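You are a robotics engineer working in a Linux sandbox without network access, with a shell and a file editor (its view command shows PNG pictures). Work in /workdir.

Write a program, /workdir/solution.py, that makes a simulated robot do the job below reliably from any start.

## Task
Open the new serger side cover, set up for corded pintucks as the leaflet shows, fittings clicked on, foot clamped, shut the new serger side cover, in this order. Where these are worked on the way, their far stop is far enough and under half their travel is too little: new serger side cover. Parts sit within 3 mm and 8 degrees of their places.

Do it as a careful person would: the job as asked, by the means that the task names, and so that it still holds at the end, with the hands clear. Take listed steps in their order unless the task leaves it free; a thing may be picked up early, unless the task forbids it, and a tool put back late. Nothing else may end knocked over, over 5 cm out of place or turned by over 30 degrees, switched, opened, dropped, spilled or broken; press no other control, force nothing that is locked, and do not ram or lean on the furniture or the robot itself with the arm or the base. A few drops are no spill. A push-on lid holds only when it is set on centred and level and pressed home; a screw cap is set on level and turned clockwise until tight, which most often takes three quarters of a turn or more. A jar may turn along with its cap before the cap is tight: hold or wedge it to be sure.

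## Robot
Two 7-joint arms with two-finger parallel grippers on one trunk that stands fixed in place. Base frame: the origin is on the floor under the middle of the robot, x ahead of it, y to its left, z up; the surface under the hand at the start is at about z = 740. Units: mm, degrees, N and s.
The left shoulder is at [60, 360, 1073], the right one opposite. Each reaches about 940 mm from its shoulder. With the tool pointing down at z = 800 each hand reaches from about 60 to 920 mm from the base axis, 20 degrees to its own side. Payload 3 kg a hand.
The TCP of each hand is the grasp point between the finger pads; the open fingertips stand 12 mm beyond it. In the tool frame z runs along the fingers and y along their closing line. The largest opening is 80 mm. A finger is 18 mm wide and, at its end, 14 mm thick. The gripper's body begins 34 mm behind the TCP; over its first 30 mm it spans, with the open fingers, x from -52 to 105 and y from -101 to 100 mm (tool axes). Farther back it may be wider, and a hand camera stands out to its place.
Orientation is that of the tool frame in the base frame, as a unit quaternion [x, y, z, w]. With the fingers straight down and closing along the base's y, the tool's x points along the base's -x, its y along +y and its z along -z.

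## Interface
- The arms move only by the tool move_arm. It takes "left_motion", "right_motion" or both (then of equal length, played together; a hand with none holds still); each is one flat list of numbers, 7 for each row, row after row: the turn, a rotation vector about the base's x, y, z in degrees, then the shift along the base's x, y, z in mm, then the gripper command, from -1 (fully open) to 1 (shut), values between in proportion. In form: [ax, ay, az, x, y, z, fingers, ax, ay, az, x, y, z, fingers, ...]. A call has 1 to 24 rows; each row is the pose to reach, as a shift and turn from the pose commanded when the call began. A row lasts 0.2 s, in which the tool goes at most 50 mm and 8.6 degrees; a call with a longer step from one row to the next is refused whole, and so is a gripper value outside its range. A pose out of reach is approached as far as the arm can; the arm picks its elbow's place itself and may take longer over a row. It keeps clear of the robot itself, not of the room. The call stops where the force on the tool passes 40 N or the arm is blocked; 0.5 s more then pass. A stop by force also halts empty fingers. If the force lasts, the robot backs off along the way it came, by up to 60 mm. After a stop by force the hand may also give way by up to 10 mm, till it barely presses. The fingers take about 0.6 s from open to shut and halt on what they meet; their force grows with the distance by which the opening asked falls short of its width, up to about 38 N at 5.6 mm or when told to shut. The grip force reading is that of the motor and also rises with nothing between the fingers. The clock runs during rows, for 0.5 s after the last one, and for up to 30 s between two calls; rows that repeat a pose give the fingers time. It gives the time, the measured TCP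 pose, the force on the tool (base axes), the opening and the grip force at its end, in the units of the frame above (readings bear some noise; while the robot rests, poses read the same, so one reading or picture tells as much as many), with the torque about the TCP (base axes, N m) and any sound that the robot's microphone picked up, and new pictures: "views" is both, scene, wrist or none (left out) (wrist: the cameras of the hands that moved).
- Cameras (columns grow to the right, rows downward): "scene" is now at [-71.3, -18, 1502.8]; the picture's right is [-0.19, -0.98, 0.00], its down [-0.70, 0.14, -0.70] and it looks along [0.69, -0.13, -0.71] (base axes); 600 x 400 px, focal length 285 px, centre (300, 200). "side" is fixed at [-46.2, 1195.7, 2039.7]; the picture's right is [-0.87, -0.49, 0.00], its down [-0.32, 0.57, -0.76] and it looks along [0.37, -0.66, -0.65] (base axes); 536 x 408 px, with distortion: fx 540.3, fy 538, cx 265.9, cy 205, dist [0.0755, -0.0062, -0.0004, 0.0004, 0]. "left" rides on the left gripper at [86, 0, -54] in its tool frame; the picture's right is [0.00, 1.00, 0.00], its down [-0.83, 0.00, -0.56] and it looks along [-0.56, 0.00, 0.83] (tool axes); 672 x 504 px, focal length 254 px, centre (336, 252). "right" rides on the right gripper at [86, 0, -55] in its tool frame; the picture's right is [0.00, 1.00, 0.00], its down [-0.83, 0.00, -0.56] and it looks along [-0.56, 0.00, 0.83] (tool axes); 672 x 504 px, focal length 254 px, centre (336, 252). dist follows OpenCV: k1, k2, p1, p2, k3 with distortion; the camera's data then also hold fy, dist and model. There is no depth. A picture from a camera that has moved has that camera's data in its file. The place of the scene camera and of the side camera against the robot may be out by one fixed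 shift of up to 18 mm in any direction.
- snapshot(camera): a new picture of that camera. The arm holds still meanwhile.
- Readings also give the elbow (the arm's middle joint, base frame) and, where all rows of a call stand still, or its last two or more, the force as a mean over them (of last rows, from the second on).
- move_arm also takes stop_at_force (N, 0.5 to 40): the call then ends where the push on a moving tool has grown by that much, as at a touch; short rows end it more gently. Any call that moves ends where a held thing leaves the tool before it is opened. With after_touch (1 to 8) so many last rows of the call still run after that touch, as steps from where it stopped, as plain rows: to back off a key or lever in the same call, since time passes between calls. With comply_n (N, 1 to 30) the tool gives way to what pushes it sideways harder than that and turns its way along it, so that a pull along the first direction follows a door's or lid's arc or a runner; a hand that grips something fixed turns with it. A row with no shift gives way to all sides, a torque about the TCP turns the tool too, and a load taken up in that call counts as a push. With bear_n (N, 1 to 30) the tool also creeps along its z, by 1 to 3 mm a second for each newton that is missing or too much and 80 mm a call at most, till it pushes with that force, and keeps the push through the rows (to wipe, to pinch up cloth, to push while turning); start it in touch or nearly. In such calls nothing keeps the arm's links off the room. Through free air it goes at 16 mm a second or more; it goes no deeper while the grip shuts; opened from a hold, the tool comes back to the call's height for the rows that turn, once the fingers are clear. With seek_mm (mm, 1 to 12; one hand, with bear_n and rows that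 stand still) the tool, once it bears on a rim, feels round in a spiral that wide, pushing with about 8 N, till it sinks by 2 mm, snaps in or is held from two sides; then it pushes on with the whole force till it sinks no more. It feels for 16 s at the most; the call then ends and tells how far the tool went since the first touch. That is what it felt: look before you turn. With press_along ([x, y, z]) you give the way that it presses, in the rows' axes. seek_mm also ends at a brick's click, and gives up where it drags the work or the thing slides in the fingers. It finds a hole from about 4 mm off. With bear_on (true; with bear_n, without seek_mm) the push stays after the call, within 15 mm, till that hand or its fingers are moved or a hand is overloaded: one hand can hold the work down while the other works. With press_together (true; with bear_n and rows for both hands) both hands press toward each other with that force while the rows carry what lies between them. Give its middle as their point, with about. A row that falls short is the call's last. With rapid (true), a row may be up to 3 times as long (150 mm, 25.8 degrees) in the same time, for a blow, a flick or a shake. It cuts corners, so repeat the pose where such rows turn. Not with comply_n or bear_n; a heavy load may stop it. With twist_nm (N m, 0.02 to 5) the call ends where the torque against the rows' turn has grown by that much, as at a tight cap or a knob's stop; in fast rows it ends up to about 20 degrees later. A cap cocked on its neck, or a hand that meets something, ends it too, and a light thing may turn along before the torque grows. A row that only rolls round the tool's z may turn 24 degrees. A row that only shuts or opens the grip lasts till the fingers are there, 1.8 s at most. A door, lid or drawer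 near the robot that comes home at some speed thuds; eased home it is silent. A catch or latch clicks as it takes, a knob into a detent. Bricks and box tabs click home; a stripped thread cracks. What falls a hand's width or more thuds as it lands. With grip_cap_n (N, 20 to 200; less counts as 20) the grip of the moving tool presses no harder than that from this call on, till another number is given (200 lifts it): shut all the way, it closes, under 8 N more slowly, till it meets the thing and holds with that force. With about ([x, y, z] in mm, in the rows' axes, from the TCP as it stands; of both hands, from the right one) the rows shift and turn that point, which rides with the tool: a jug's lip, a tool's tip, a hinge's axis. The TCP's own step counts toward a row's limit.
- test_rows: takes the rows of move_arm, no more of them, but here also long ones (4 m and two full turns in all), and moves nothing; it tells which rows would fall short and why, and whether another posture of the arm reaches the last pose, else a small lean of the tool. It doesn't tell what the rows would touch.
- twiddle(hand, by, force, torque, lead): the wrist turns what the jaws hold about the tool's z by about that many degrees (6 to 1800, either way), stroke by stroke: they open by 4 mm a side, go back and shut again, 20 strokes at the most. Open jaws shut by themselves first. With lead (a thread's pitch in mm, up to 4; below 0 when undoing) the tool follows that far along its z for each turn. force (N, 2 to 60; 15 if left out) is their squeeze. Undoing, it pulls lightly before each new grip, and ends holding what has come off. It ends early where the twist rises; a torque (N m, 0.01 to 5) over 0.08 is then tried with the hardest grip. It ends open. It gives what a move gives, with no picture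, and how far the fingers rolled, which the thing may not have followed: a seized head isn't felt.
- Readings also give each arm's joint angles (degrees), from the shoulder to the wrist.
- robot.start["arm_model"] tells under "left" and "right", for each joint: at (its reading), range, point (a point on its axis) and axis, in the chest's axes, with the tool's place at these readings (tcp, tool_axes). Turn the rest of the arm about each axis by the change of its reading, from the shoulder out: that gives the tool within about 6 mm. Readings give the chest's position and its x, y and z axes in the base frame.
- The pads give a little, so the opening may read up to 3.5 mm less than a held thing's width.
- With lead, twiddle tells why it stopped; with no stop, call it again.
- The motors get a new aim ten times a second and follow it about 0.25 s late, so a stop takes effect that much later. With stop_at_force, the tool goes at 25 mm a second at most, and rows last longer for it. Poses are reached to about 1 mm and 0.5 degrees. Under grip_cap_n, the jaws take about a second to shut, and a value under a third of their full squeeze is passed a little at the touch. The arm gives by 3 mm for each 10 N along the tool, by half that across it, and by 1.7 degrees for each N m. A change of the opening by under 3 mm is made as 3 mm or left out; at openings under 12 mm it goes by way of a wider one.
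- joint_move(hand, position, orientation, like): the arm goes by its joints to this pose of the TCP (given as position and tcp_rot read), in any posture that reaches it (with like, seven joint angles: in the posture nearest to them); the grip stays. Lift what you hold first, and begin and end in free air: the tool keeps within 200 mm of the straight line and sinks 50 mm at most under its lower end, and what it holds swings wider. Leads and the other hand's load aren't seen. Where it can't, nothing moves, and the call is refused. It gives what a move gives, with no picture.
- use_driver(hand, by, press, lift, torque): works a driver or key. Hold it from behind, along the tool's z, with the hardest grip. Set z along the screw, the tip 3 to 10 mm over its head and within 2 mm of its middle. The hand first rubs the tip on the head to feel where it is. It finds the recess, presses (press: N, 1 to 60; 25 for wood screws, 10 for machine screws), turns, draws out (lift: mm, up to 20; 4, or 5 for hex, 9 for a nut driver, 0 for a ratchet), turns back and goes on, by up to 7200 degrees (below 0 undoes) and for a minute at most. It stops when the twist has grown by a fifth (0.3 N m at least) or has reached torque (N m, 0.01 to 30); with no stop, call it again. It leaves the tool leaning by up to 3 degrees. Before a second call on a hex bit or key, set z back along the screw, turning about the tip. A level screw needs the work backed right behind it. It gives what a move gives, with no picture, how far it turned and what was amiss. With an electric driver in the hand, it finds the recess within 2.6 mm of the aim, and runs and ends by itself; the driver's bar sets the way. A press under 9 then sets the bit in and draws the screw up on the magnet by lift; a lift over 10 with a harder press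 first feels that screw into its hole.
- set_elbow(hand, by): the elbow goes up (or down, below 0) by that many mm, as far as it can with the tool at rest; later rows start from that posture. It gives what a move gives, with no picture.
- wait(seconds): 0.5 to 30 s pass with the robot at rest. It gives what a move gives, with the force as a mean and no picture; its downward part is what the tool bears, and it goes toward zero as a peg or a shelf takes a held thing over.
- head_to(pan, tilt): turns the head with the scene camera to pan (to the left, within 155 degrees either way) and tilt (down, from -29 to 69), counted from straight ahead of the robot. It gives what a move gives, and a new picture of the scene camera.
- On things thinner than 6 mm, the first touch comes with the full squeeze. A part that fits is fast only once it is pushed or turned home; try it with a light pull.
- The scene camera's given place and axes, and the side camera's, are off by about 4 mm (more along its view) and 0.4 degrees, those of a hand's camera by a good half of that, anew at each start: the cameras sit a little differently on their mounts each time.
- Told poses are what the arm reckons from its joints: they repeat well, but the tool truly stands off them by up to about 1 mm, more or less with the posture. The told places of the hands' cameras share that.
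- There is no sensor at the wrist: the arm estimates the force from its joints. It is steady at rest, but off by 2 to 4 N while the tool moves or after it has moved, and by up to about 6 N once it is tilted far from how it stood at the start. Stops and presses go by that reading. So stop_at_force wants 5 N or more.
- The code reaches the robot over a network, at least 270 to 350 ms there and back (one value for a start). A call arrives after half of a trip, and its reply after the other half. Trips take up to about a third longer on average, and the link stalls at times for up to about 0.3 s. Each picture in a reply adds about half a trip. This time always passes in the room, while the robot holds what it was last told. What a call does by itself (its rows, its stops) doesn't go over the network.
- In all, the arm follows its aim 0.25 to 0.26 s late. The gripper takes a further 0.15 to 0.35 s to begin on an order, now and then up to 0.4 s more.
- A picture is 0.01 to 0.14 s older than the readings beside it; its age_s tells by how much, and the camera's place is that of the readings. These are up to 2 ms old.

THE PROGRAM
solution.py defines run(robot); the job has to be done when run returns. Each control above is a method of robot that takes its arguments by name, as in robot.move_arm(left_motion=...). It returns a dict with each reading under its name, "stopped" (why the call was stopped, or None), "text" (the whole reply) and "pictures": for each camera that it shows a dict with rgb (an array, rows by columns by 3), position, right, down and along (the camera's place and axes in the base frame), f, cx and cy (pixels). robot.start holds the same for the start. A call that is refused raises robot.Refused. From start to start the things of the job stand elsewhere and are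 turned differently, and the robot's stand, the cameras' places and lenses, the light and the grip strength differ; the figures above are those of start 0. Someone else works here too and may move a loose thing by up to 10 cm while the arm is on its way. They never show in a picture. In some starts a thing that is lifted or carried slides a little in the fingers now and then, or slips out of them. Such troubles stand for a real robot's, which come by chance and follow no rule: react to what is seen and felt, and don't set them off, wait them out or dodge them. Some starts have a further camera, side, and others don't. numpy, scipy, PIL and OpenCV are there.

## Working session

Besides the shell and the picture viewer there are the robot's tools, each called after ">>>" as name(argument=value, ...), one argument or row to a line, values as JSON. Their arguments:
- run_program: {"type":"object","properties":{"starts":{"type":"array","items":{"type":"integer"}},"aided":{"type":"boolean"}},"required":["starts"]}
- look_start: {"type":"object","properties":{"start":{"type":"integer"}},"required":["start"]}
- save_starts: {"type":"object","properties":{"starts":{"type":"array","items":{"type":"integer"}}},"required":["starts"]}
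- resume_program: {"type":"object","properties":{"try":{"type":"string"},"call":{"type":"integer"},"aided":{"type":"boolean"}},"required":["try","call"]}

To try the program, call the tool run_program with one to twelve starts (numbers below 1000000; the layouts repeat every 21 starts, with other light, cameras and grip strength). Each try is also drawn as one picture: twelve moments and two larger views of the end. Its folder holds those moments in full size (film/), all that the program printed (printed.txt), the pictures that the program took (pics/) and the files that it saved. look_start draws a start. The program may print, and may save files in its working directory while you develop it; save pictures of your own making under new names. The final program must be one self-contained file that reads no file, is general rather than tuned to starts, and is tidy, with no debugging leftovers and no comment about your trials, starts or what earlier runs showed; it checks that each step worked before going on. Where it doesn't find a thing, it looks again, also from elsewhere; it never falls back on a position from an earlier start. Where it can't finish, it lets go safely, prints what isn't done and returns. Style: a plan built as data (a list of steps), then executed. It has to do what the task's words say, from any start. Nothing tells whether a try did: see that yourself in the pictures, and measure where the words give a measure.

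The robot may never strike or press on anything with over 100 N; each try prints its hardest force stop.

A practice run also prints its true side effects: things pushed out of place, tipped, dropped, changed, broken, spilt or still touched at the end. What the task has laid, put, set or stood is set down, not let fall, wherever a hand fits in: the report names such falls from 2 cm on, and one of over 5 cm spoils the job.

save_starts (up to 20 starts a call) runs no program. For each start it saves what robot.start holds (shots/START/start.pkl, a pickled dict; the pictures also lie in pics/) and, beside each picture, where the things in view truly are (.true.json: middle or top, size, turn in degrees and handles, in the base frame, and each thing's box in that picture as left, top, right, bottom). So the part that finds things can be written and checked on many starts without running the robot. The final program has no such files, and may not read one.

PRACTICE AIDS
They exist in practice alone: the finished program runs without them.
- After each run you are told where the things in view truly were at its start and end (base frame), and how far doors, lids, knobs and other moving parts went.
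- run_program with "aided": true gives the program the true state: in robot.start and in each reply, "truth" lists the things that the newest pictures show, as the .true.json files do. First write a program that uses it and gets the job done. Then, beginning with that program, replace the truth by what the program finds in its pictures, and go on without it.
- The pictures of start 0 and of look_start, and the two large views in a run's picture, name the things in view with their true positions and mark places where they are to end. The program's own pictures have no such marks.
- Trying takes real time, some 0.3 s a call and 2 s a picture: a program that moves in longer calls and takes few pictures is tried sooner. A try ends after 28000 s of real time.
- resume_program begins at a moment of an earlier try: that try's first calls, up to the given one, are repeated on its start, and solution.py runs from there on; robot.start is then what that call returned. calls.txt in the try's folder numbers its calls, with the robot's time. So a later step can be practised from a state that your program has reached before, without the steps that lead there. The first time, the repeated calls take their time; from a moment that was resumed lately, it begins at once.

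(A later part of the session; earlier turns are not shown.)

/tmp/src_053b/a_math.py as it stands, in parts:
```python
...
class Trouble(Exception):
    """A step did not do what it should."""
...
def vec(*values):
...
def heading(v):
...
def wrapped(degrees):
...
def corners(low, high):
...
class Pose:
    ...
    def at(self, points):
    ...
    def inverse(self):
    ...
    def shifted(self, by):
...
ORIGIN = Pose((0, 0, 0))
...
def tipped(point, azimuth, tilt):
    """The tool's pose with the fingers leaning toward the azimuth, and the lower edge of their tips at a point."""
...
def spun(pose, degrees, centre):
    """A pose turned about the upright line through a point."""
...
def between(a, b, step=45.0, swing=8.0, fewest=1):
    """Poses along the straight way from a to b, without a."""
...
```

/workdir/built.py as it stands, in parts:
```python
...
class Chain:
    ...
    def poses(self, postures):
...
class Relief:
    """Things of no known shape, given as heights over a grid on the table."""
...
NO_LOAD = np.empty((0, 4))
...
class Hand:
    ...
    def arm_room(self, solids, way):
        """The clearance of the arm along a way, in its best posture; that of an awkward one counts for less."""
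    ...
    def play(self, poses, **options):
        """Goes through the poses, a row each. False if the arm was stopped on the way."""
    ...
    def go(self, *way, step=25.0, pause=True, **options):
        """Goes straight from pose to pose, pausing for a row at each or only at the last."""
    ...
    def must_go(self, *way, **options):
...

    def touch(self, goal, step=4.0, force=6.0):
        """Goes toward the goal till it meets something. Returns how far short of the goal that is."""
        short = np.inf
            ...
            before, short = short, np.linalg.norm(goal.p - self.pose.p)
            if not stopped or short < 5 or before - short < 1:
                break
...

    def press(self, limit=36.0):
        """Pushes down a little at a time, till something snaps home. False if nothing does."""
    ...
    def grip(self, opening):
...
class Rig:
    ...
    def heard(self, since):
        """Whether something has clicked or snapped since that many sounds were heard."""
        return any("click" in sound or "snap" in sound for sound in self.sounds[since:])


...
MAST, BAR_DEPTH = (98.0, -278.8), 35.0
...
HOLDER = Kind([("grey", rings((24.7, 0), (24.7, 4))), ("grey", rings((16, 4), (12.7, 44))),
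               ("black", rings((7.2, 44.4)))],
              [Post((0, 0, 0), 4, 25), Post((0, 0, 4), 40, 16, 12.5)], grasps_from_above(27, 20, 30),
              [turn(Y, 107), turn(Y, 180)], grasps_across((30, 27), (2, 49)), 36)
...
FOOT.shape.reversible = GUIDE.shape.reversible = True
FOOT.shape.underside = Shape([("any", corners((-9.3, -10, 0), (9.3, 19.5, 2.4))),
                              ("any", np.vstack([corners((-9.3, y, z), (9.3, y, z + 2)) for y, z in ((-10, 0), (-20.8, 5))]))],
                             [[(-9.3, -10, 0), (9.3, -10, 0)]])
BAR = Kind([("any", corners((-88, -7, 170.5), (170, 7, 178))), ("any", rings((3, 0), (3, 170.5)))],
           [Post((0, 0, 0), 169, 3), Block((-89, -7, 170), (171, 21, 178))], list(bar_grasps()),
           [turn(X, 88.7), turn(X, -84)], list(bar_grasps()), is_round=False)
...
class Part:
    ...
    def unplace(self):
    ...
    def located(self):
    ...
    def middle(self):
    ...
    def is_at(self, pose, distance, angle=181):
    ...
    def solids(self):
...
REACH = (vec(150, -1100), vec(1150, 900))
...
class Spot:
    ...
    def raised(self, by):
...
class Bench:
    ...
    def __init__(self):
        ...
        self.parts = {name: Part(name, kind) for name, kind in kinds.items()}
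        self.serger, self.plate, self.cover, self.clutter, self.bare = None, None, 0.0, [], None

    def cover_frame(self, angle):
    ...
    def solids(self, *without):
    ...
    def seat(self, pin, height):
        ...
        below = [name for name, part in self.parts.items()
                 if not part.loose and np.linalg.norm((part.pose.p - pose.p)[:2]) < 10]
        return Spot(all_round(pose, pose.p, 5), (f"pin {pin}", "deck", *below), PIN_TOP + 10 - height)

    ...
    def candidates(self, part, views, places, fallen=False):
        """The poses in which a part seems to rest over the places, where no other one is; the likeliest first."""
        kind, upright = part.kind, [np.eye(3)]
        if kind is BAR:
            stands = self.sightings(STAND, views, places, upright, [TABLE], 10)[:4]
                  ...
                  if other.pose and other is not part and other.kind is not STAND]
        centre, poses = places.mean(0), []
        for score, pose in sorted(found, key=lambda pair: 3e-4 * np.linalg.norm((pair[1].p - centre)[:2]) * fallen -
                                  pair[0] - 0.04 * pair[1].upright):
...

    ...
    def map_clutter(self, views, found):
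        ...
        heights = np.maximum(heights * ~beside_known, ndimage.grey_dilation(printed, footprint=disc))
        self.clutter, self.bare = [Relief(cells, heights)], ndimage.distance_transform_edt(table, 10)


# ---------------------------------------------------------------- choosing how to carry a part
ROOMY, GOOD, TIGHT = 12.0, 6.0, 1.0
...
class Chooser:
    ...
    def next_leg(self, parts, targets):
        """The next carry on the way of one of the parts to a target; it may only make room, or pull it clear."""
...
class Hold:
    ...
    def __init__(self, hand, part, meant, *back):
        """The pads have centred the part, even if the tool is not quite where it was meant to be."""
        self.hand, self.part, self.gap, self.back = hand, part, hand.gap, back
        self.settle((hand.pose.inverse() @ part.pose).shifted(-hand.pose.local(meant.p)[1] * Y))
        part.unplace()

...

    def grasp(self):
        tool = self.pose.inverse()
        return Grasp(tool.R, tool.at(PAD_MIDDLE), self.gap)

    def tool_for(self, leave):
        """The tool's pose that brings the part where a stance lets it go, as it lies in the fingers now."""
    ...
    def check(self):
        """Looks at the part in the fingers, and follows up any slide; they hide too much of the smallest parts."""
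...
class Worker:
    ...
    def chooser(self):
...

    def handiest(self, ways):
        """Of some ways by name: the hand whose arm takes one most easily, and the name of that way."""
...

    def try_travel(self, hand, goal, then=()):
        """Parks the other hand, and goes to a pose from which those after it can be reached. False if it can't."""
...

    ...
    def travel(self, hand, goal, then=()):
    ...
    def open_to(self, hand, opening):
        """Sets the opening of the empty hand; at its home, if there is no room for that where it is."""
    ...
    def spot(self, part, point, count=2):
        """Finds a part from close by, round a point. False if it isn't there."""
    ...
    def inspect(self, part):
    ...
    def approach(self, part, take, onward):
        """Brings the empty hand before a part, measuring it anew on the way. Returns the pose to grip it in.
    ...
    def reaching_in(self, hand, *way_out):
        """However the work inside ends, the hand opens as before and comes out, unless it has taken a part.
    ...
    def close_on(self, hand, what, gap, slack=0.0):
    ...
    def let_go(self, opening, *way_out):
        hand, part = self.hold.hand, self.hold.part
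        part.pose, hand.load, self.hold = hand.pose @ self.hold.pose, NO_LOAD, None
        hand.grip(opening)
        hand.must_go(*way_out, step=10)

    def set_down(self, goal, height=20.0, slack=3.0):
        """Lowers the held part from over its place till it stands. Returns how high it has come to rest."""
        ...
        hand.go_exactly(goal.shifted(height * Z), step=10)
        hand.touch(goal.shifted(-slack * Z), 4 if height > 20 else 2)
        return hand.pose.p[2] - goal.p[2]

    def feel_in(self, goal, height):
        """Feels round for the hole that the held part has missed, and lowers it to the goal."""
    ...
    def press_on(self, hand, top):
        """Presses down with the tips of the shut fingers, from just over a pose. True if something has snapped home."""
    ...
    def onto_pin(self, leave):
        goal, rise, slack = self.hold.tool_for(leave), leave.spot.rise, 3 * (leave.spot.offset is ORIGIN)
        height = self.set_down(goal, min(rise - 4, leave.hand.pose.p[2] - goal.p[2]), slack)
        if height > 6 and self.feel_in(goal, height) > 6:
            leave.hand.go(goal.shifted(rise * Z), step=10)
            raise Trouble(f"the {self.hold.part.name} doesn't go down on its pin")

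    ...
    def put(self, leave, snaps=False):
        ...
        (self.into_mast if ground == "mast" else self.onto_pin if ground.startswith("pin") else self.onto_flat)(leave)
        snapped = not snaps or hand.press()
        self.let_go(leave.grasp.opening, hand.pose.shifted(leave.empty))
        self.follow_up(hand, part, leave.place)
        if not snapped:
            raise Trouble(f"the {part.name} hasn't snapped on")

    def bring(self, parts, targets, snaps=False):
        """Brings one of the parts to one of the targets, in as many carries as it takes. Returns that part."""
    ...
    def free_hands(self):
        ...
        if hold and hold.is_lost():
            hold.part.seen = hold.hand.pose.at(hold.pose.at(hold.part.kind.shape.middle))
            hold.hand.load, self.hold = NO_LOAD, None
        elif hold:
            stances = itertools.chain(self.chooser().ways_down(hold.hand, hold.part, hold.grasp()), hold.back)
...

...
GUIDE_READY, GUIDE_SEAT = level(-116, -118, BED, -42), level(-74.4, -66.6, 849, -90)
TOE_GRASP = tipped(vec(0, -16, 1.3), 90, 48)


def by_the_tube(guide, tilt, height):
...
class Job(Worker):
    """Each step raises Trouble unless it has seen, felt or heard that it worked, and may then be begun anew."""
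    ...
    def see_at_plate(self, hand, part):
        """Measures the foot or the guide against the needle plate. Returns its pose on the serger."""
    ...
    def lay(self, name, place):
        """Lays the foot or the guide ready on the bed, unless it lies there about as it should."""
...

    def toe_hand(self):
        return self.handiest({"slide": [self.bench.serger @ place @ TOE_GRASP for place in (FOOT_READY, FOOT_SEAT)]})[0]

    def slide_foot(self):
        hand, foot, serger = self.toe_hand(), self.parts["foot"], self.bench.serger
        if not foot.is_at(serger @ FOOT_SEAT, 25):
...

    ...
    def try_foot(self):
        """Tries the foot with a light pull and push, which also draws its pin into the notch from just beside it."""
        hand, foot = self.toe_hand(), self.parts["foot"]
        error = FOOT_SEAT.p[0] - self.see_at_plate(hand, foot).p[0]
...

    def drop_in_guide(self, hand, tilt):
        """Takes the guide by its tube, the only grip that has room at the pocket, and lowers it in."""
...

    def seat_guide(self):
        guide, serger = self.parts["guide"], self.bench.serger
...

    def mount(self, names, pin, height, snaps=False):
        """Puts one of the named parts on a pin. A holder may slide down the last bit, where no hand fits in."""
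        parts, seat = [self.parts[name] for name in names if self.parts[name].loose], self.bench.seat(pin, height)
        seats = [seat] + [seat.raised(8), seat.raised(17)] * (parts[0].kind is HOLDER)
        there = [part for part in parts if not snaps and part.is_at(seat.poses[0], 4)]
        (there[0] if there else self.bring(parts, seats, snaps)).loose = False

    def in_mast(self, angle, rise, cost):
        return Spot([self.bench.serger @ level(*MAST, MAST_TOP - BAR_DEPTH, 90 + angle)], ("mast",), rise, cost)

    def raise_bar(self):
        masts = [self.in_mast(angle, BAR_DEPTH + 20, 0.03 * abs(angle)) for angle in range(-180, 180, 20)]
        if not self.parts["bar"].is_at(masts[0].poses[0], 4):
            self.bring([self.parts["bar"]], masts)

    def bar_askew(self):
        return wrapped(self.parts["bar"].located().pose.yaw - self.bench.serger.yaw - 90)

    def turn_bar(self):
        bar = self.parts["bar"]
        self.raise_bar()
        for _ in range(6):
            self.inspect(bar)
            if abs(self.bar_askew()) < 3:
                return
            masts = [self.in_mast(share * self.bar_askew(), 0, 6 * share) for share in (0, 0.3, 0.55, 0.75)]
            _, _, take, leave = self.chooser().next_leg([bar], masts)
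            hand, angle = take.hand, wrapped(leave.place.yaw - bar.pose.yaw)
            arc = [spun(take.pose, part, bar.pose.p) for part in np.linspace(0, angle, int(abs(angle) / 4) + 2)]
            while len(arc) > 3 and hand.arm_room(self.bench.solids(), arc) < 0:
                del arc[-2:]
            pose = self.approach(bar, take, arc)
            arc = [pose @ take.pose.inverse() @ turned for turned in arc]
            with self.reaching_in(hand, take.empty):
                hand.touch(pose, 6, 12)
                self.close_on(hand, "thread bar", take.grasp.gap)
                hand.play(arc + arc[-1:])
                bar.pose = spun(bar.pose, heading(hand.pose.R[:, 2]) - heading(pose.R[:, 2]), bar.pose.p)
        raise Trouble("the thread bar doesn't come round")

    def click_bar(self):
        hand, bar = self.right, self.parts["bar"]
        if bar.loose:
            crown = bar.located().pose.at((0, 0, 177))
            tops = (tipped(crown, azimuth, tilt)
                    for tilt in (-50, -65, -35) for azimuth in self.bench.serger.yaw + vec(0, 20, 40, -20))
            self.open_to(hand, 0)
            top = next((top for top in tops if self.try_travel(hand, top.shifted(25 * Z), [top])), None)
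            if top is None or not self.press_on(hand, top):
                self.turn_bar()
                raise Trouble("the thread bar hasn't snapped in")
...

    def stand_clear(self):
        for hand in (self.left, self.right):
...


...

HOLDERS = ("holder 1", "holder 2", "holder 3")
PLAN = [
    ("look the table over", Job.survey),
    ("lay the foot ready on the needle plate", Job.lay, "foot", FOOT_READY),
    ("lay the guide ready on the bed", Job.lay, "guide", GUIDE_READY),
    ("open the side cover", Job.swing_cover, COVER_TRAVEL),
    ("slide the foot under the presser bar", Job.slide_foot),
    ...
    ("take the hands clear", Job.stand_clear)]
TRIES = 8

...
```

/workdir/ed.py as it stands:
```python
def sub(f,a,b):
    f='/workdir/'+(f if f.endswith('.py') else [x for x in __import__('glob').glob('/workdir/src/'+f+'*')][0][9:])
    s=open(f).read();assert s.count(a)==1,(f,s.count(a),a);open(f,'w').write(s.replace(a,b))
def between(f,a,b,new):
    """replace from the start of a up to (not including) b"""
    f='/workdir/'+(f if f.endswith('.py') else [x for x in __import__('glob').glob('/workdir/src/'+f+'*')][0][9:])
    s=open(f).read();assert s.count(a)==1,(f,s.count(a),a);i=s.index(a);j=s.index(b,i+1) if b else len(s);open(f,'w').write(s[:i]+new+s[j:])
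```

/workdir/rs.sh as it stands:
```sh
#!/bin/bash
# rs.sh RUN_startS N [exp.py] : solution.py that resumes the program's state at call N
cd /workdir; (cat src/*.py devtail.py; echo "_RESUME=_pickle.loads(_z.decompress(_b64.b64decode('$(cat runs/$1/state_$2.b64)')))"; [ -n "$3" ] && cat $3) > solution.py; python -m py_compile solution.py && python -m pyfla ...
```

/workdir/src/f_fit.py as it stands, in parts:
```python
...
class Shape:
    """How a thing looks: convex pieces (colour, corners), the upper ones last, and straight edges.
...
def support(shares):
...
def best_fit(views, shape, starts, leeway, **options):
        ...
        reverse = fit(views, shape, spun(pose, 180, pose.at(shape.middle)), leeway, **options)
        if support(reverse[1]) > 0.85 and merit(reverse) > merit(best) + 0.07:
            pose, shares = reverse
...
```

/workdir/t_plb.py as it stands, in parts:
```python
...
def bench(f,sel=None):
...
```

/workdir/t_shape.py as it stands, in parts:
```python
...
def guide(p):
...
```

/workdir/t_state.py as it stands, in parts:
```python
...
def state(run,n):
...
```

```bash
cd /workdir && sed -n 62,108p runs/054_start129/log.txt | cut -c1-250 | grep -v "^ *$" | head -60; sed -n 60,146p src/b_body.py; grep -l "heard: pop" runs/*/log.txt
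```

```text
[84 t183]   candidates foot 11 ['[30.0, 153.7, 749.3] yaw 120.2 lean 90', '[-370.1, 362.5, 740.0] yaw 132.5 lean 0', '[-75.1, -67.1, 863.0] yaw -178.9 lean 180', '[-311.6, -307.2, 748.0] yaw 156.4 lean 180'] 12s
[90 t210]   look left [58.3, 139.1, 826.8] az -10 tilt -0 gap 79.9
[96 t220]   look left [-5.6, 147.7, 826.8] az -145 tilt -0 gap 79.9
[96 t220]   candidates foot 2 [] 5s
[96 t220]   find foot False [30.0, 153.7, 749.3] yaw 120.2 lean 90 5.0s
[96 t220]   plan left [-339.6, 345.3, 821.0] az -10 tilt 0 None 0.0s [-16.0, 4.0, 31.0, 162.0, -8.0, 15.0, -123.0]
[96 t220]   plan left [-360.8, 329.0, 821.0] az -55 tilt 0 None 0.0s [-16.0, 4.0, 31.0, 162.0, -8.0, 15.0, -123.0]
[96 t220]   plan left [-387.4, 332.4, 821.0] az -100 tilt 0 None 0.0s [-16.0, 4.0, 31.0, 162.0, -8.0, 15.0, -123.0]
[96 t220]   plan left [-336.1, 371.8, 821.0] az 35 tilt 0 None 0.0s [-16.0, 4.0, 31.0, 162.0, -8.0, 15.0, -123.0]
[96 t220]   plan left [-403.7, 353.7, 821.0] az -145 tilt 0 None 0.0s [-16.0, 4.0, 31.0, 162.0, -8.0, 15.0, -123.0]
[96 t220]   plan left [-352.4, 393.1, 821.0] az 80 tilt 0 None 0.0s [-16.0, 4.0, 31.0, 162.0, -8.0, 15.0, -123.0]
[96 t220]   plan left [-400.2, 380.2, 821.0] az -190 tilt 0 None 0.0s [-16.0, 4.0, 31.0, 162.0, -8.0, 15.0, -123.0]
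[96 t220]   plan left [-377.3, 367.0, 828.1] az -10 tilt 30 (82, np.int64(81)) 3.6s [-16.0, 4.0, 31.0, 162.0, -8.0, 15.0, -123.0]
[99 t234]   REFUSED joint_move was refused: it found no way there; nothing moved [-7.0, 519.0, 786.0] [-110.0, 19.0, -31.0, 164.0, -125.0, -20.0, -59.0] [-12.0, 336.0, 828.0] [-137.0, 25.0, -49.0, 164.0, -161.0, -30.0, -37.0]
[100 t234]   REFUSED joint_move was refused: it found no way there; nothing moved [-7.0, 519.0, 786.0] [-110.0, 19.0, -31.0, 164.0, -125.0, -20.0, -59.0] [-29.0, 397.0, 809.0] [-128.0, 23.0, -43.0, 164.0, -149.0, -27.0, -44.0]
[101 t234]   REFUSED joint_move was refused: it found no way there; nothing moved [-7.0, 519.0, 786.0] [-110.0, 19.0, -31.0, 164.0, -125.0, -20.0, -59.0] [-27.0, 460.0, 795.0] [-119.0, 21.0, -37.0, 164.0, -137.0, -23.0, -51.0]
[102 t236]   call move_arm left [-322.9, 522.6, 788.9] F [0.9, 0.5, -0.1] gap 79.9 [] left hand out of reach, approached as fa 
[102 t236] ##### trouble: lay the foot ready on the needle plate: the left hand was stopped: left hand out of reach, approached as far as the arm can: row 3 (row 3: the arm would meet the robot's body; short by 12.0 mm and 2.0 degrees)
[102 t236]   plan left [-339.6, 345.3, 821.0] az -10 tilt 0 None 0.0s [-111.0, 20.0, -35.0, 165.0, -128.0, -21.0, -57.0]
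[102 t236]   plan left [-360.8, 329.0, 821.0] az -55 tilt 0 None 0.0s [-111.0, 20.0, -35.0, 165.0, -128.0, -21.0, -57.0]
[102 t236]   plan left [-387.4, 332.4, 821.0] az -100 tilt 0 None 0.0s [-111.0, 20.0, -35.0, 165.0, -128.0, -21.0, -57.0]
[102 t236]   plan left [-336.1, 371.8, 821.0] az 35 tilt 0 None 0.0s [-111.0, 20.0, -35.0, 165.0, -128.0, -21.0, -57.0]
[102 t236]   plan left [-403.7, 353.7, 821.0] az -145 tilt 0 None 0.0s [-111.0, 20.0, -35.0, 165.0, -128.0, -21.0, -57.0]
[102 t236]   plan left [-352.4, 393.1, 821.0] az 80 tilt 0 None 0.0s [-111.0, 20.0, -35.0, 165.0, -128.0, -21.0, -57.0]
[102 t236]   plan left [-400.2, 380.2, 821.0] az -190 tilt 0 None 0.0s [-111.0, 20.0, -35.0, 165.0, -128.0, -21.0, -57.0]
[102 t236]   plan left [-377.3, 367.0, 828.1] az -10 tilt 30 (18, np.int64(18)) 3.4s [-111.0, 20.0, -35.0, 165.0, -128.0, -21.0, -57.0]
[103 t236]   REFUSED joint_move was refused: it found no way there; nothing moved [-14.0, 501.0, 789.0] [-111.0, 20.0, -35.0, 165.0, -128.0, -21.0, -57.0] [-12.0, 336.0, 828.0] [-137.0, 25.0, -49.0, 164.0, -161.0, -30.0, -37.0]
[104 t236]   REFUSED joint_move was refused: it found no way there; nothing moved [-14.0, 501.0, 789.0] [-111.0, 20.0, -35.0, 165.0, -128.0, -21.0, -57.0] [-28.0, 394.0, 810.0] [-128.0, 23.0, -44.0, 164.0, -149.0, -27.0, -44.0]
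[105 t236]   REFUSED joint_move was refused: it found no way there; nothing moved [-14.0, 501.0, 789.0] [-111.0, 20.0, -35.0, 165.0, -128.0, -21.0, -57.0] [-28.0, 454.0, 797.0] [-119.0, 21.0, -39.0, 165.0, -137.0, -24.0, -51.0]
[106 t242]   call move_arm left [-322.8, 522.7, 788.8] F [0.7, 0.6, -0.1] gap 79.9 [] left hand out of reach, approached as fa 
[106 t242] ##### trouble: lay the foot ready on the needle plate: the left hand was stopped: left hand out of reach, approached as far as the arm can: row 1 (row 1: the arm would meet the robot's body; short by 10.0 mm and 2.0 degrees)
[106 t242]   plan left [-339.6, 345.3, 821.0] az -10 tilt 0 None 0.0s [-111.0, 20.0, -35.0, 165.0, -128.0, -21.0, -57.0]
[106 t242]   plan left [-360.8, 329.0, 821.0] az -55 tilt 0 None 0.0s [-111.0, 20.0, -35.0, 165.0, -128.0, -21.0, -57.0]
[106 t242]   plan left [-387.4, 332.4, 821.0] az -100 tilt 0 None 0.0s [-111.0, 20.0, -35.0, 165.0, -128.0, -21.0, -57.0]
[106 t242]   plan left [-336.1, 371.8, 821.0] az 35 tilt 0 None 0.0s [-111.0, 20.0, -35.0, 165.0, -128.0, -21.0, -57.0]
[106 t242]   plan left [-403.7, 353.7, 821.0] az -145 tilt 0 None 0.0s [-111.0, 20.0, -35.0, 165.0, -128.0, -21.0, -57.0]
[106 t242]   plan left [-352.4, 393.1, 821.0] az 80 tilt 0 None 0.0s [-111.0, 20.0, -35.0, 165.0, -128.0, -21.0, -57.0]
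[106 t242]   plan left [-400.2, 380.2, 821.0] az -190 tilt 0 None 0.0s [-111.0, 20.0, -35.0, 165.0, -128.0, -21.0, -57.0]
[106 t242]   plan left [-377.3, 367.0, 828.1] az -10 tilt 30 (18, np.int64(18)) 3.5s [-111.0, 20.0, -35.0, 165.0, -128.0, -21.0, -57.0]
[107 t242]   REFUSED joint_move was refused: it found no way there; nothing moved [-14.0, 501.0, 789.0] [-111.0, 20.0, -35.0, 165.0, -128.0, -21.0, -57.0] [-12.0, 336.0, 828.0] [-137.0, 25.0, -49.0, 164.0, -161.0, -30.0, -37.0]
[108 t242]   REFUSED joint_move was refused: it found no way there; nothing moved [-14.0, 501.0, 789.0] [-111.0, 20.0, -35.0, 165.0, -128.0, -21.0, -57.0] [-28.0, 394.0, 810.0] [-128.0, 23.0, -44.0, 164.0, -149.0, -27.0, -44.0]
[109 t242]   REFUSED joint_move was refused: it found no way there; nothing moved [-14.0, 501.0, 789.0] [-111.0, 20.0, -35.0, 165.0, -128.0, -21.0, -57.0] [-28.0, 454.0, 797.0] [-119.0, 21.0, -39.0, 165.0, -137.0, -24.0, -51.0]
[110 t248]   call move_arm left [-322.8, 522.7, 788.8] F [0.8, 0.1, 0.1] gap 79.9 [] left hand out of reach, approached as fa 
[110 t248] ##### trouble: lay the foot ready on the needle plate: the left hand was stopped: left hand out of reach, approached as far as the arm can: row 1 (row 1: the arm would meet the robot's body; short by 10.0 mm and 2.0 degrees)
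[110 t248]   plan left [-339.6, 345.3, 821.0] az -10 tilt 0 None 0.0s [-111.0, 20.0, -35.0, 165.0, -128.0, -21.0, -57.0]
[110 t248]   plan left [-360.8, 329.0, 821.0] az -55 tilt 0 None 0.0s [-111.0, 20.0, -35.0, 165.0, -128.0, -21.0, -57.0]
[110 t248]   plan left [-387.4, 332.4, 821.0] az -100 tilt 0 None 0.0s [-111.0, 20.0, -35.0, 165.0, -128.0, -21.0, -57.0]
    SEEDS = np.random.default_rng(0).uniform((-40, 0, -70, 80, -160, 0, -205), (100, 60, 70, 150, 160, 90, 115),
                                             (120, 7))

    def __init__(self, model, chest):
        self.zero = np.array(model["at"], float)
        self.low, self.high = np.array(model["range"], float).T
        self.high[3] = min(self.high[3], self.FOLD)
        self.points = chest.at(model["point"])
        self.axes = unit(np.array(model["axis"], float) @ chest.R.T)
        self.crosses = np.cross(np.eye(3), self.axes[:, None])
        axes = Rotation.from_matrix(np.array(model["tool_axes"], float).T).as_matrix()
        self.tool = chest @ Pose(model["tcp"], axes)
        self.handed = -np.sign(model["point"][0][1])

    def forward(self, postures):
        """The tool's places and axes, and a point on each joint's axis with that axis."""
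        angles = np.radians(postures - self.zero)[..., None, None]
        turns = np.eye(3) + np.sin(angles) * self.crosses + (1 - np.cos(angles)) * (self.crosses @ self.crosses)
        R, t = np.eye(3), np.zeros(3)
        points, axes = np.empty((2, *np.shape(postures), 3))
        for i in range(7):
            points[..., i, :], axes[..., i, :] = R @ self.points[i] + t, R @ self.axes[i]
            R = R @ turns[..., i, :, :]
            t = points[..., i, :] - R @ self.points[i]
        return R @ self.tool.p + t, R @ self.tool.R, points, axes

    def poses(self, postures):
        return [Pose(p, R) for p, R in zip(*self.forward(postures)[:2])]

    def solve(self, pose, postures, rounds=8):
        """The postures nearest to the given ones that reach a pose, and which of them do."""
        low, high = np.minimum(self.low + 3, postures), np.maximum(self.high - 3, postures)
        for _ in range(rounds):
            p, R, points, axes = self.forward(postures)
            twist = Rotation.from_matrix(pose.R @ R.swapaxes(1, 2)).as_rotvec()
            error = np.c_[(pose.p - p) / 400, twist][..., None]
            there = np.abs(error).max((1, 2)) < 0.002
            if there.all():
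                break
            slopes = np.concatenate([np.cross(axes, p[:, None] - points) / 400, axes], -1)
            for _ in range(2):
                damped = slopes.swapaxes(1, 2) @ slopes + 4e-4 * np.eye(6)
                step = np.degrees(slopes @ np.linalg.solve(damped, error))[..., 0]
                slopes[((postures <= low) & (step < 0)) | ((postures >= high) & (step > 0))] = 0
            postures = np.clip(postures + step / np.maximum(np.abs(step).max(1, keepdims=True) / 25, 1), low, high)
        return postures, there

    def follow(self, poses, postures):
        """The rows of postures in which the arm goes through the poses, from those postures that it can."""
        rows = np.reshape(postures, (-1, 1, 7))
        for pose in poses:
            if len(rows):
                postures, there = self.solve(pose, rows[:, -1])
                smooth = np.abs(postures - rows[:, -1]).max(1) < 20
                rows = np.concatenate([rows, postures[:, None]], 1)[there & smooth]
        return rows[:, 1:]

    def reaching(self, pose):
        """Postures of all kinds that reach a pose."""
        postures, there = self.solve(pose, self.SEEDS, 22)
        return postures[there & (np.abs(postures[:, 2]) < 110)]

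    def strain(self, postures):
        """How unnatural postures are; it rises steeply near the joints' limits."""
        shares = (2 * postures - self.low - self.high) / (self.high - self.low)
        return (self.STRAIN * shares ** 2 + 0.7 * shares ** 16).sum(-1)

    def fold_room(self, postures):
        """How far the wrist keeps from the shoulder, whose housing juts toward it when the upper arm is rolled."""
        return 5.5 * (self.FOLD - postures[..., 3] - 11 * np.sin(np.radians(postures[..., 2])) ** 2)

    def spare(self, pose):
        """How much farther the arm could stretch."""
        to_shoulder = self.points[0] - pose.backed(207).p
        along = to_shoulder @ pose.R[:, 2]
        return 712 - math.hypot(along, math.sqrt(to_shoulder @ to_shoulder - along ** 2) - 88)

    def balls(self, postures):
        """Balls that hold the elbow, the forearm and the wrist. The forearm is cranked inward."""
        _, _, points, axes = self.forward(postures)
        elbow, wrist, inward = points[..., 3, :], points[..., 5, :], axes[..., 5, :] * self.handed
        back = axes[..., 4, :] * np.sign(np.sum(axes[..., 4, :] * (elbow - wrist), -1, keepdims=True))
        lines = [(wrist, wrist + 78 * inward, 54, 3),
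                 (wrist + 80 * inward + 50 * back, wrist + 50 * inward + 190 * back, 48, 4),
                 (wrist + 230 * back, wrist + 330 * back, 62, 3),
                 (elbow - 50 * axes[..., 3, :], elbow + 50 * axes[..., 3, :], 66, 2)]
        return np.concatenate([ball_line(*line) for line in lines], -2)
runs/038_start1/log.txt
```

```bash
cd /workdir && export OMP_NUM_THREADS=1 && cat > t_tmp.py <<'E'
from t_state import *
ims=[]
for s in (129,130,131,132,133,134,135,136,137,138,139,145):
    ns=sorted(int(f.split('_')[-1][:-4]) for f in glob.glob(f'runs/054_start{s}/state_*.b64'))
    b=state(f'054_start{s}',ns[1]).bench
    t=b.bare>0
    im=np.uint8(np.dstack([t*200]*3))
    lab,_=ndimage.label(t);big=lab==np.argmax(np.bincount(lab.flat)[1:])+1
    hull=cv2.convexHull(np.int32(np.argwhere(big)[:,::-1]))
    cv2.polylines(im,[hull],True,(0,0,255))
    o=np.int32((b.serger.p[:2]-REACH[0])/10);im[o[0],o[1]]=(0,255,0)
    im[int((b.serger.p[0]-165-150)/10),::3]=(255,0,0)
    ims.append(cv2.resize(im[::-1,::-1],None,fx=2,fy=2,interpolation=0))
cv2.imwrite('v/top.png',np.vstack([np.hstack(ims[k:k+3]) for k in range(0,12,3)]))
E
python t_tmp.py
```

```text
(no output)
```

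View /workdir/v/top.png

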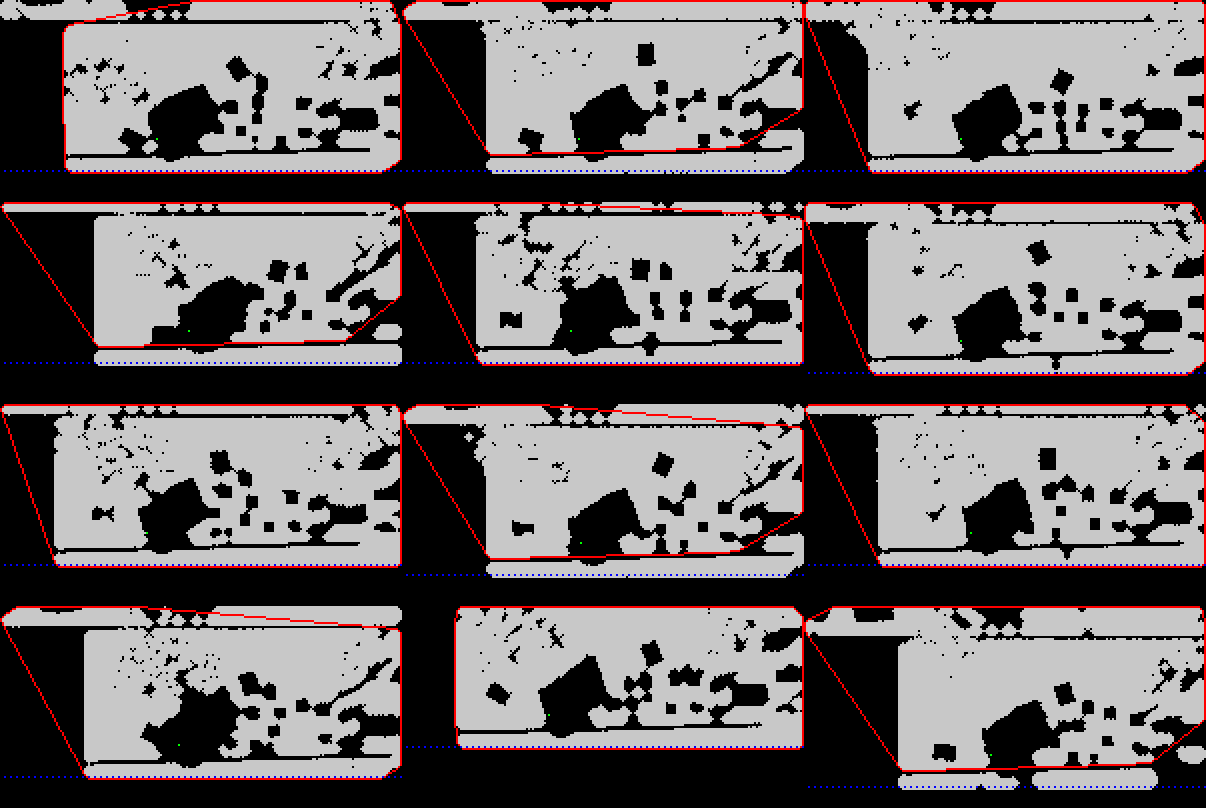

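```bash
cd /workdir && cat > e_tmp.py <<'E'
from ed import *
# underside of the foot
between('g_','FOOT.shape.underside = ','BAR = Kind','''FOOT.shape.underside = Shape([
    ("any", corners((-9.3, -11.5, 0), (9.3, 21, 2.4))),
    ("any", np.vstack([corners((-9.3, y, z), (9.3, y, z + 2)) for y, z in ((-11.5, 0), (-20.8, 4))]))],
    [[(-9.3, -11.5, 0), (9.3, -11.5, 0)]])
''')
sub('f_fit','support(reverse[1]) > 0.85','support(reverse[1]) > 0.78')
# touch
sub('d_','''    def touch(self, goal, step=4.0, force=6.0):
        """Goes toward the goal till it meets something. Returns how far short of the goal that is."""''',
'''    def touch(self, goal, step=4.0, force=6.0, near=5.0):
        """Goes toward the goal till it meets something, trying harder unless it is near. Returns how far short it is."""''')
sub('d_','if not stopped or short < 5 or before','if not stopped or short < near or before')
sub('d_','''        """Whether something has clicked or snapped since that many sounds were heard."""
        return any("click" in sound or "snap" in sound for sound in self.sounds[since:])''',
'''        """Whether something has clicked or snapped, and not popped off again, since that many sounds were heard."""
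        return re.findall("click|snap|pop", " ".join(["pop", *self.sounds[since:]]))[-1] != "pop"''')
sub('j_','hand.touch(goal.shifted(-slack * Z), 4 if height > 20 else 2)','hand.touch(goal.shifted(-slack * Z), 4 if height > 20 else 2, near=max(slack + 3, 5))')
# snaps
sub('j_','''        self.hand, self.part, self.gap, self.back = hand, part, hand.gap, back
''','''        self.hand, self.part, self.gap, self.back, self.since = hand, part, hand.gap, back, len(hand.rig.sounds)
''')
sub('j_','''    def grasp(self):
        tool = self.pose.inverse()''','''    def has_snapped(self):
        return self.hand.rig.heard(self.since)

    def end(self):
        """Notes where the part is left, and whether it has been heard to snap home."""
        self.part.pose, self.part.loose, self.hand.load = self.hand.pose @ self.pose, not self.has_snapped(), NO_LOAD

    def grasp(self):
        tool = self.pose.inverse()''')
sub('j_','''        hand, part = self.hold.hand, self.hold.part
        part.pose, hand.load, self.hold = hand.pose @ self.hold.pose, NO_LOAD, None
        hand.grip(opening)
        hand.must_go(*way_out, step=10)
''','''        hold, self.hold = self.hold, None
        hold.end()
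        hold.hand.grip(opening)
        hold.hand.must_go(*way_out, step=10)
''')
sub('j_','''        snapped = not snaps or hand.press()
''','''        if snaps and not self.hold.has_snapped():
            hand.press()
''')
sub('j_','''        if not snapped:
''','''        if snaps and part.loose:
''')
sub('j_','''            hold.part.seen = hold.hand.pose.at(hold.pose.at(hold.part.kind.shape.middle))
            hold.hand.load, self.hold = NO_LOAD, None
''','''            self.hold = None
            hold.end()
            hold.part.unplace()
''')
sub('j_','''        goal, rise, slack = self.hold.tool_for(leave), leave.spot.rise, 3 * (leave.spot.offset is ORIGIN)
        height = self.set_down(goal, min(rise - 4, leave.hand.pose.p[2] - goal.p[2]), slack)
        if height > 6 and self.feel_in(goal, height) > 6:
            leave.hand.go(goal.shifted(rise * Z), step=10)
''','''        """A part that stops too high may have slid in the fingers, or else have missed the pin."""
        hand, goal, rise = leave.hand, self.hold.tool_for(leave), leave.spot.rise
        if self.set_down(goal, min(rise - 4, hand.pose.p[2] - goal.p[2]), 3 * (leave.spot.offset is ORIGIN)) > 6:
            self.hold.check()
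            goal = self.hold.tool_for(leave)
        if (height := hand.pose.p[2] - goal.p[2]) > 6 and self.feel_in(goal, height) > 6:
            hand.go(goal.shifted(rise * Z), step=10)
''')
# hands for the toe and the guide
between('j_','    def handiest(self, ways):','    def try_travel','')
between('k_','    def toe_hand(self):','    def slide_foot','')
sub('k_','hand, foot, serger = self.toe_hand(),','hand, foot, serger = self.right,')
sub('k_','hand, foot = self.toe_hand(),','hand, foot = self.right,')
between('k_','    def seat_guide(self):','    def mount(self','''    def guide_hand(self):
        """The hand that has room to carry the guide into its pocket, and how it leans for that."""
        def room(hand, tilt):
            way = [by_the_tube(self.bench.serger @ place, tilt, 10) for place in (GUIDE_READY, GUIDE_SEAT)]
            return min(hand.arm_room(self.bench.solids(), way), GOOD)
        return max(((self.right, 40), (self.left, -53)), key=lambda pair: room(*pair))

    def seat_guide(self):
        guide, serger, (hand, tilt) = self.parts["guide"], self.bench.serger, self.guide_hand()
        if guide.loose and not guide.is_at(serger @ GUIDE_SEAT, 8, 90):
            self.lay("guide", GUIDE_READY)
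        if guide.loose and np.linalg.norm((self.see_at_plate(hand, guide).p - GUIDE_SEAT.p)[:2]) > 4:
            self.drop_in_guide(hand, tilt)
        if guide.loose:
            top = tipped(guide.pose.at((4, 0, 15.3)), serger.yaw, tilt)
            hand.grip(0)
            if np.linalg.norm(hand.pose.p - top.p) > 30:
                self.travel(hand, top.shifted(20 * Z), [top])
            if not self.press_on(hand, top):
                raise Trouble("the guide hasn't snapped in")
        guide.pose, guide.loose = self.bench.plate @ GUIDE_SEAT, False

''')
between('k_','    def mount(self','    def in_mast','''    def mount(self, names, pin, height, snaps=False):
        """Puts one of the named parts on a pin. A holder may slide down the last bit, where no hand fits in."""
        parts, seat = [self.parts[name] for name in names], self.bench.seat(pin, height)
        seats = [seat] + [seat.raised(8), seat.raised(17)] * (parts[0].kind is HOLDER)
        there = [part for part in parts if part.is_at(seat.poses[0], 4) and not (snaps and part.loose)]
        (there[0] if there else self.bring([part for part in parts if part.loose], seats, snaps)).loose = False

''')
sub('k_','TRIES = 8','TRIES = 12')
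sub('h_','''        self.serger, self.plate, self.cover, self.clutter, self.bare = None, None, 0.0, [], None
''','''        self.serger, self.plate, self.cover = None, None, 0.0
        self.clutter, self.bare, self.front = [], None, REACH[0][0]
''')
sub('h_','''        kind, upright = part.kind, [np.eye(3)]
''','''        kind, upright, centre, places = part.kind, [np.eye(3)], places.mean(0), places[places[:, 0] > self.front]
''')
sub('h_','''        centre, poses = places.mean(0), []
''','''        poses = []
''')
sub('h_','''        self.clutter, self.bare = [Relief(cells, heights)], ndimage.distance_transform_edt(table, 10)
''','''        self.clutter, self.bare = [Relief(cells, heights)], ndimage.distance_transform_edt(table, 10)
        self.front = cells[table][:, 0].min() - 20
''')
sub('h_','''                 if not part.loose and np.linalg.norm((part.pose.p - pose.p)[:2]) < 10]''','''                 if not part.loose and np.linalg.norm((part.middle() - pose.p)[:2]) < 10]''')
E
python e_tmp.py; sed -n 1,32p src/a_math.py; sed -n 160,209p src/f_fit.py
```

```text
"""Sets a serger up for corded pintucks with two arms.

Lengths are in mm, angles in degrees, forces in N. Places on the serger are given in its own
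frame (u to its back, v to its left, z up from the floor), whose origin is on the side cover's hinge.
"""
import collections
import contextlib
import copy
import functools
import itertools
import math

import cv2
import numpy as np
from scipy import ndimage
from scipy.optimize import least_squares
from scipy.sparse.csgraph import dijkstra
from scipy.spatial import cKDTree, distance_matrix
from scipy.spatial.transform import Rotation

X, Y, Z = np.eye(3)
TABLE = 740.0
CHANCE = np.random.default_rng(1)


class Trouble(Exception):
    """A step did not do what it should."""


class Refusal(Trouble):
    """The robot hasn't begun on an order."""

        total[seen] += inside - outside
        weights[seen] += 1
    return total / weights


def likely(views, shape, attitudes, places, count):
    """For those of the places where a shape's colours, or something new, show best: the likeliest poses there."""
    compared = [view for view in views if "new" in view.masks]
    signs = [(compared, "new", points) for colour, points in shape.pieces[:2] if colour and compared]
    signs += [(views, colour, points) for colour, points in shape.tints]
    anchor = signs[0][2].mean(0)
    attitudes = [attitude.shifted(-attitude.at(anchor) * (1, 1, 0)) for attitude in attitudes]
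    heights = attitudes[0].at(shape.corners)[:, 2]
    probes = places[:, None] + np.outer(np.linspace(heights.min(), heights.max(), 4), Z)
    hints = sum(view.tinted(colour, probes).any(1) * 1 for some, colour, _ in signs for view in some)
    places = places[hints > (len(views) > 3)]
    scores = np.mean([[agreement(some, colour, attitude.at(points), places) for attitude in attitudes]
                      for some, colour, points in signs], 0)
    groups, size = [], np.clip(np.ptp(shape.corners, axis=0).max() / 2, 22, 40)
    while len(groups) < count and scores.max(initial=0) > 0.04:
        near = np.linalg.norm(places - places[np.argmax(scores.max(0))], axis=1) < size
        tops = scores[:, near].max(1)
        groups.append([attitudes[k].shifted(np.average(places[near], 0, np.maximum(scores[k, near] - 0.6 * tops[k], 0)))
                       for k in np.argsort(-tops)[:12] if tops[k] > 0.3 * tops.max()])
        scores[:, near] = 0
    return groups


def unhidden(eye, point, solids, margin=0.0):
    return distances(solids, np.linspace(eye, point, 40)[:-1]).min() > margin


def in_sight(view, point, solids, margin=0.0):
    """Whether a point is in the picture, with none of the solids before it."""
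    return view.shows(view.project(point)) and unhidden(view.pose.p, point, solids, margin)


def search(views, shape, groups, leeway, solids):
    """The best fit of a shape from each group of poses: (support, pose), the best first."""
    found = []
    for poses in groups:
        middle = poses[0].at(shape.middle)
        near = sorted((view for view in views if in_sight(view, middle + 10 * Z, solids)),
                      key=lambda view: np.linalg.norm(view.pose.p - middle))[:6]
        found.append(best_fit(near, shape, poses, leeway, reaches=(8, 5, 3, 2, 1.5)))
        if len(poses) > 1 and any(np.linalg.norm(view.pose.p - middle) < 250 for view in near):
            pivot = shape.tints[0][1].mean(0)
            poses = [spun(pose, yaw, pose.at(pivot)) for pose in poses for yaw in (-10, 0, 10)]
            found.append(best_fit(near, shape, poses, leeway, reaches=(3, 2, 1.5, 1.5)))
    return sorted(found, key=lambda pair: -pair[0])
```

```bash
cd /workdir && export OMP_NUM_THREADS=1 && cat > e_tmp.py <<'E'
from ed import *
sub('a_','import math\n','import math\nimport re\n')
between('k_','    def mount(self','    def in_mast','''    def mount(self, names, pin, height, snaps=False):
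        """Puts one of the named parts on a pin. A holder may slide down the last bit, where no hand fits in."""
        parts, seat = [self.parts[name] for name in names if self.parts[name].loose], self.bench.seat(pin, height)
        seats = [seat] + [seat.raised(8), seat.raised(17)] * (names is HOLDERS)
        there = [part for part in parts if not snaps and part.is_at(seat.poses[0], 4)]
        if parts:
            (there[0] if there else self.bring(parts, seats, snaps)).loose = False

''')
sub('k_','''HOLDERS = ("holder 1", "holder 2", "holder 3")
PLAN''','PLAN')
sub('k_','''TOE_GRASP = tipped(vec(0, -16, 1.3), 90, 48)
''','''TOE_GRASP = tipped(vec(0, -16, 1.3), 90, 48)
HOLDERS = ("holder 1", "holder 2", "holder 3")
''')
between('k_','    def raise_bar(self','    def stand_clear','''    def raise_bar(self):
        bar = self.parts["bar"]
        masts = [self.in_mast(angle, BAR_DEPTH + 20, 0.03 * abs(angle)) for angle in range(-180, 180, 20)]
        if bar.loose and not bar.is_at(masts[0].poses[0], 4):
            self.bring([bar], masts)

    def bar_askew(self):
        self.inspect(self.parts["bar"])
        return wrapped(self.parts["bar"].pose.yaw - self.bench.serger.yaw - 90)

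    def swing_bar(self, askew):
        """Turns the bar in the mast, as far toward its place as a hand gets. If it has snapped in, it is drawn up."""
        bar, heard = self.parts["bar"], len(self.rig.sounds)
        masts = [self.in_mast(share * askew, 0, 6 * share) for share in (0, 0.3, 0.55, 0.75)]
        _, _, take, leave = self.chooser().next_leg([bar], masts)
        hand, angle = take.hand, wrapped(leave.place.yaw - bar.pose.yaw)
        arc = [spun(take.pose, part, bar.pose.p) for part in np.linspace(0, angle, int(abs(angle) / 4) + 2)]
        while len(arc) > 3 and hand.arm_room(self.bench.solids(), arc) < 0:
            del arc[-2:]
        pose = self.approach(bar, take, arc)
        arc, lift = [pose @ take.pose.inverse() @ turned for turned in arc], 0 * Z if bar.loose else 16 * Z
        with self.reaching_in(hand, take.empty):
            hand.touch(pose, 6, 12)
            self.close_on(hand, "thread bar", take.grasp.gap)
            hand.must_go(pose.shifted(lift), step=2)
            hand.play([turned.shifted(lift) for turned in arc + arc[-1:]])
            hand.touch(hand.aim.shifted(-lift), 2)
            bar.pose = spun(bar.pose, heading(hand.pose.R[:, 2]) - heading(pose.R[:, 2]), bar.pose.p)
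            bar.loose = not self.rig.heard(heard)

    def turn_bar(self):
        self.raise_bar()
        for _ in range(6):
            askew = self.bar_askew()
            if abs(askew) < (3 if self.parts["bar"].loose else 6):
                return
            self.swing_bar(askew)
        raise Trouble("the thread bar doesn't come round")

    def click_bar(self):
        hand, bar = self.right, self.parts["bar"]
        if bar.loose:
            crown = bar.located().pose.at((0, 0, 177))
            tops = (tipped(crown, azimuth, tilt)
                    for tilt in (-50, -65, -35) for azimuth in self.bench.serger.yaw + vec(0, 20, 40, -20))
            self.open_to(hand, 0)
            top = next((top for top in tops if self.try_travel(hand, top.shifted(25 * Z), [top])), None)
            bar.loose = not (top and self.press_on(hand, top))
        self.turn_bar()
        if bar.loose:
            raise Trouble("the thread bar hasn't snapped in")

''')
E
python e_tmp.py; python t_lint.py; ./mk.sh; grep -B6 -A3 "heard: pop" runs/038_start1/log.txt | cut -c1-170; sed -n 34,100p src/a_math.py
```

```text
unused []
d_ 118 121 """Goes toward the goal till it meets something, trying hard
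2606 solution.py
[178 t369]   plate [0.4, -0.4, -0.2] yaw -0.1 lean 0.0
[178 t369]   at plate guide [-69.7, -66.4, 848.8] -85.9
[179 t372]   grip (14,) 14.4
[186 t385]   call move_arm right [-71.2, -70.8, 869.4] F [2.7, 1.9, 0.2] gap 14.4 [] stopped in row 9 (right hand): the force on the tool changed by as much as was asked;
[186 t385]   touch short 3.8 [-71.2, -70.8, 869.4]
[188 t388]   grip (0,) 9.4
[189 t389]   call move_arm right [-75.1, -71.3, 880.2] F [2.3, 1.0, -1.7] gap 9.4 ['heard: pop']  
[192 t393]   call move_arm right [-76.1, -70.5, 876.5] F [0.3, 0.9, 1.1] gap 9.4 [] stopped in row 3 (right hand): the force on the tool changed by as much as was asked; 
[193 t394]   call move_arm right [-76.1, -70.5, 876.5] F [1.8, 1.3, 0.6] gap 9.4 [] stopped in row 3 (right hand): the force on the tool changed by as much as was asked; 
[193 t394]   touch short 9.3 [-76.1, -70.5, 876.5]

# ---------------------------------------------------------------- geometry

def vec(*values):
    return np.array(values, float)


def unit(v):
    v = np.asarray(v, float)
    return v / np.linalg.norm(v, axis=-1, keepdims=True)


def turn(axis, degrees):
    """The rotation matrix about a unit axis."""
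    a = math.radians(degrees)
    k = np.array([[0, -axis[2], axis[1]], [axis[2], 0, -axis[0]], [-axis[1], axis[0], 0]])
    return np.eye(3) + math.sin(a) * k + (1 - math.cos(a)) * k @ k


def rotation_vector(matrix):
    """Axis times angle, in degrees."""
    return np.degrees(cv2.Rodrigues(np.ascontiguousarray(matrix))[0].ravel())


def from_vector(degrees):
    return cv2.Rodrigues(np.radians(np.asarray(degrees, float)))[0]


def heading(v):
    return math.degrees(math.atan2(v[1], v[0]))


def wrapped(degrees):
    return (degrees + 180.0) % 360.0 - 180.0


def corners(low, high):
    return np.array(list(itertools.product(*zip(low, high))), float)


def rings(*profile, count=28):
    """The corners of a round piece, from (radius, height) pairs."""
    around = np.arange(count) * 2 * math.pi / count
    return np.array([(r * math.cos(a), r * math.sin(a), z) for r, z in profile for a in around])


def grid(low, high, spacing):
    x, y = np.meshgrid(*[np.arange(a, b + spacing / 2, spacing) for a, b in zip(low[:2], high[:2])], indexing="ij")
    return np.stack([x, y, 0 * x], -1)


class Pose:
    """A place and an orientation; also the frame that they span."""

    def __init__(self, p, R=np.eye(3)):
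        self.p, self.R = np.array(p, float), np.array(R, float)

    def __matmul__(self, other):
        return Pose(self.at(other.p), self.R @ other.R)

    def at(self, points):
        return np.asarray(points, float) @ self.R.T + self.p

    def local(self, points):
        return (np.asarray(points, float) - self.p) @ self.R

    def inverse(self):
```

```bash
cd /workdir && python - <<'E'
from ed import *
sub('d_','"""Goes toward the goal till it meets something, trying harder unless it is near. Returns how far short it is."""','"""Goes toward the goal till it meets something, again and harder unless near. Returns how far short it is."""')
E
cat > exp/askew.py <<'E'
_OFF=[30]
_im,_ba=Job.in_mast,Job.bar_askew
Job.in_mast=lambda j,a,r,c:_im(j,a+_OFF[0],r,c)
Job.bar_askew=lambda j:wrapped(_ba(j)-_OFF[0])
def _set(j): j.parts['bar'].loose=False
def _zero(j): _OFF[0]=0
PLAN=[("click the bar home",_set),("a",Job.click_bar),("z",_zero),("b",Job.click_bar)]+PLAN[-2:]
E
./rs.sh 054_start134 546 exp/askew.py; ls runs | tail -3
```

```text
148548 solution.py
054_start138
054_start139
054_start145
```

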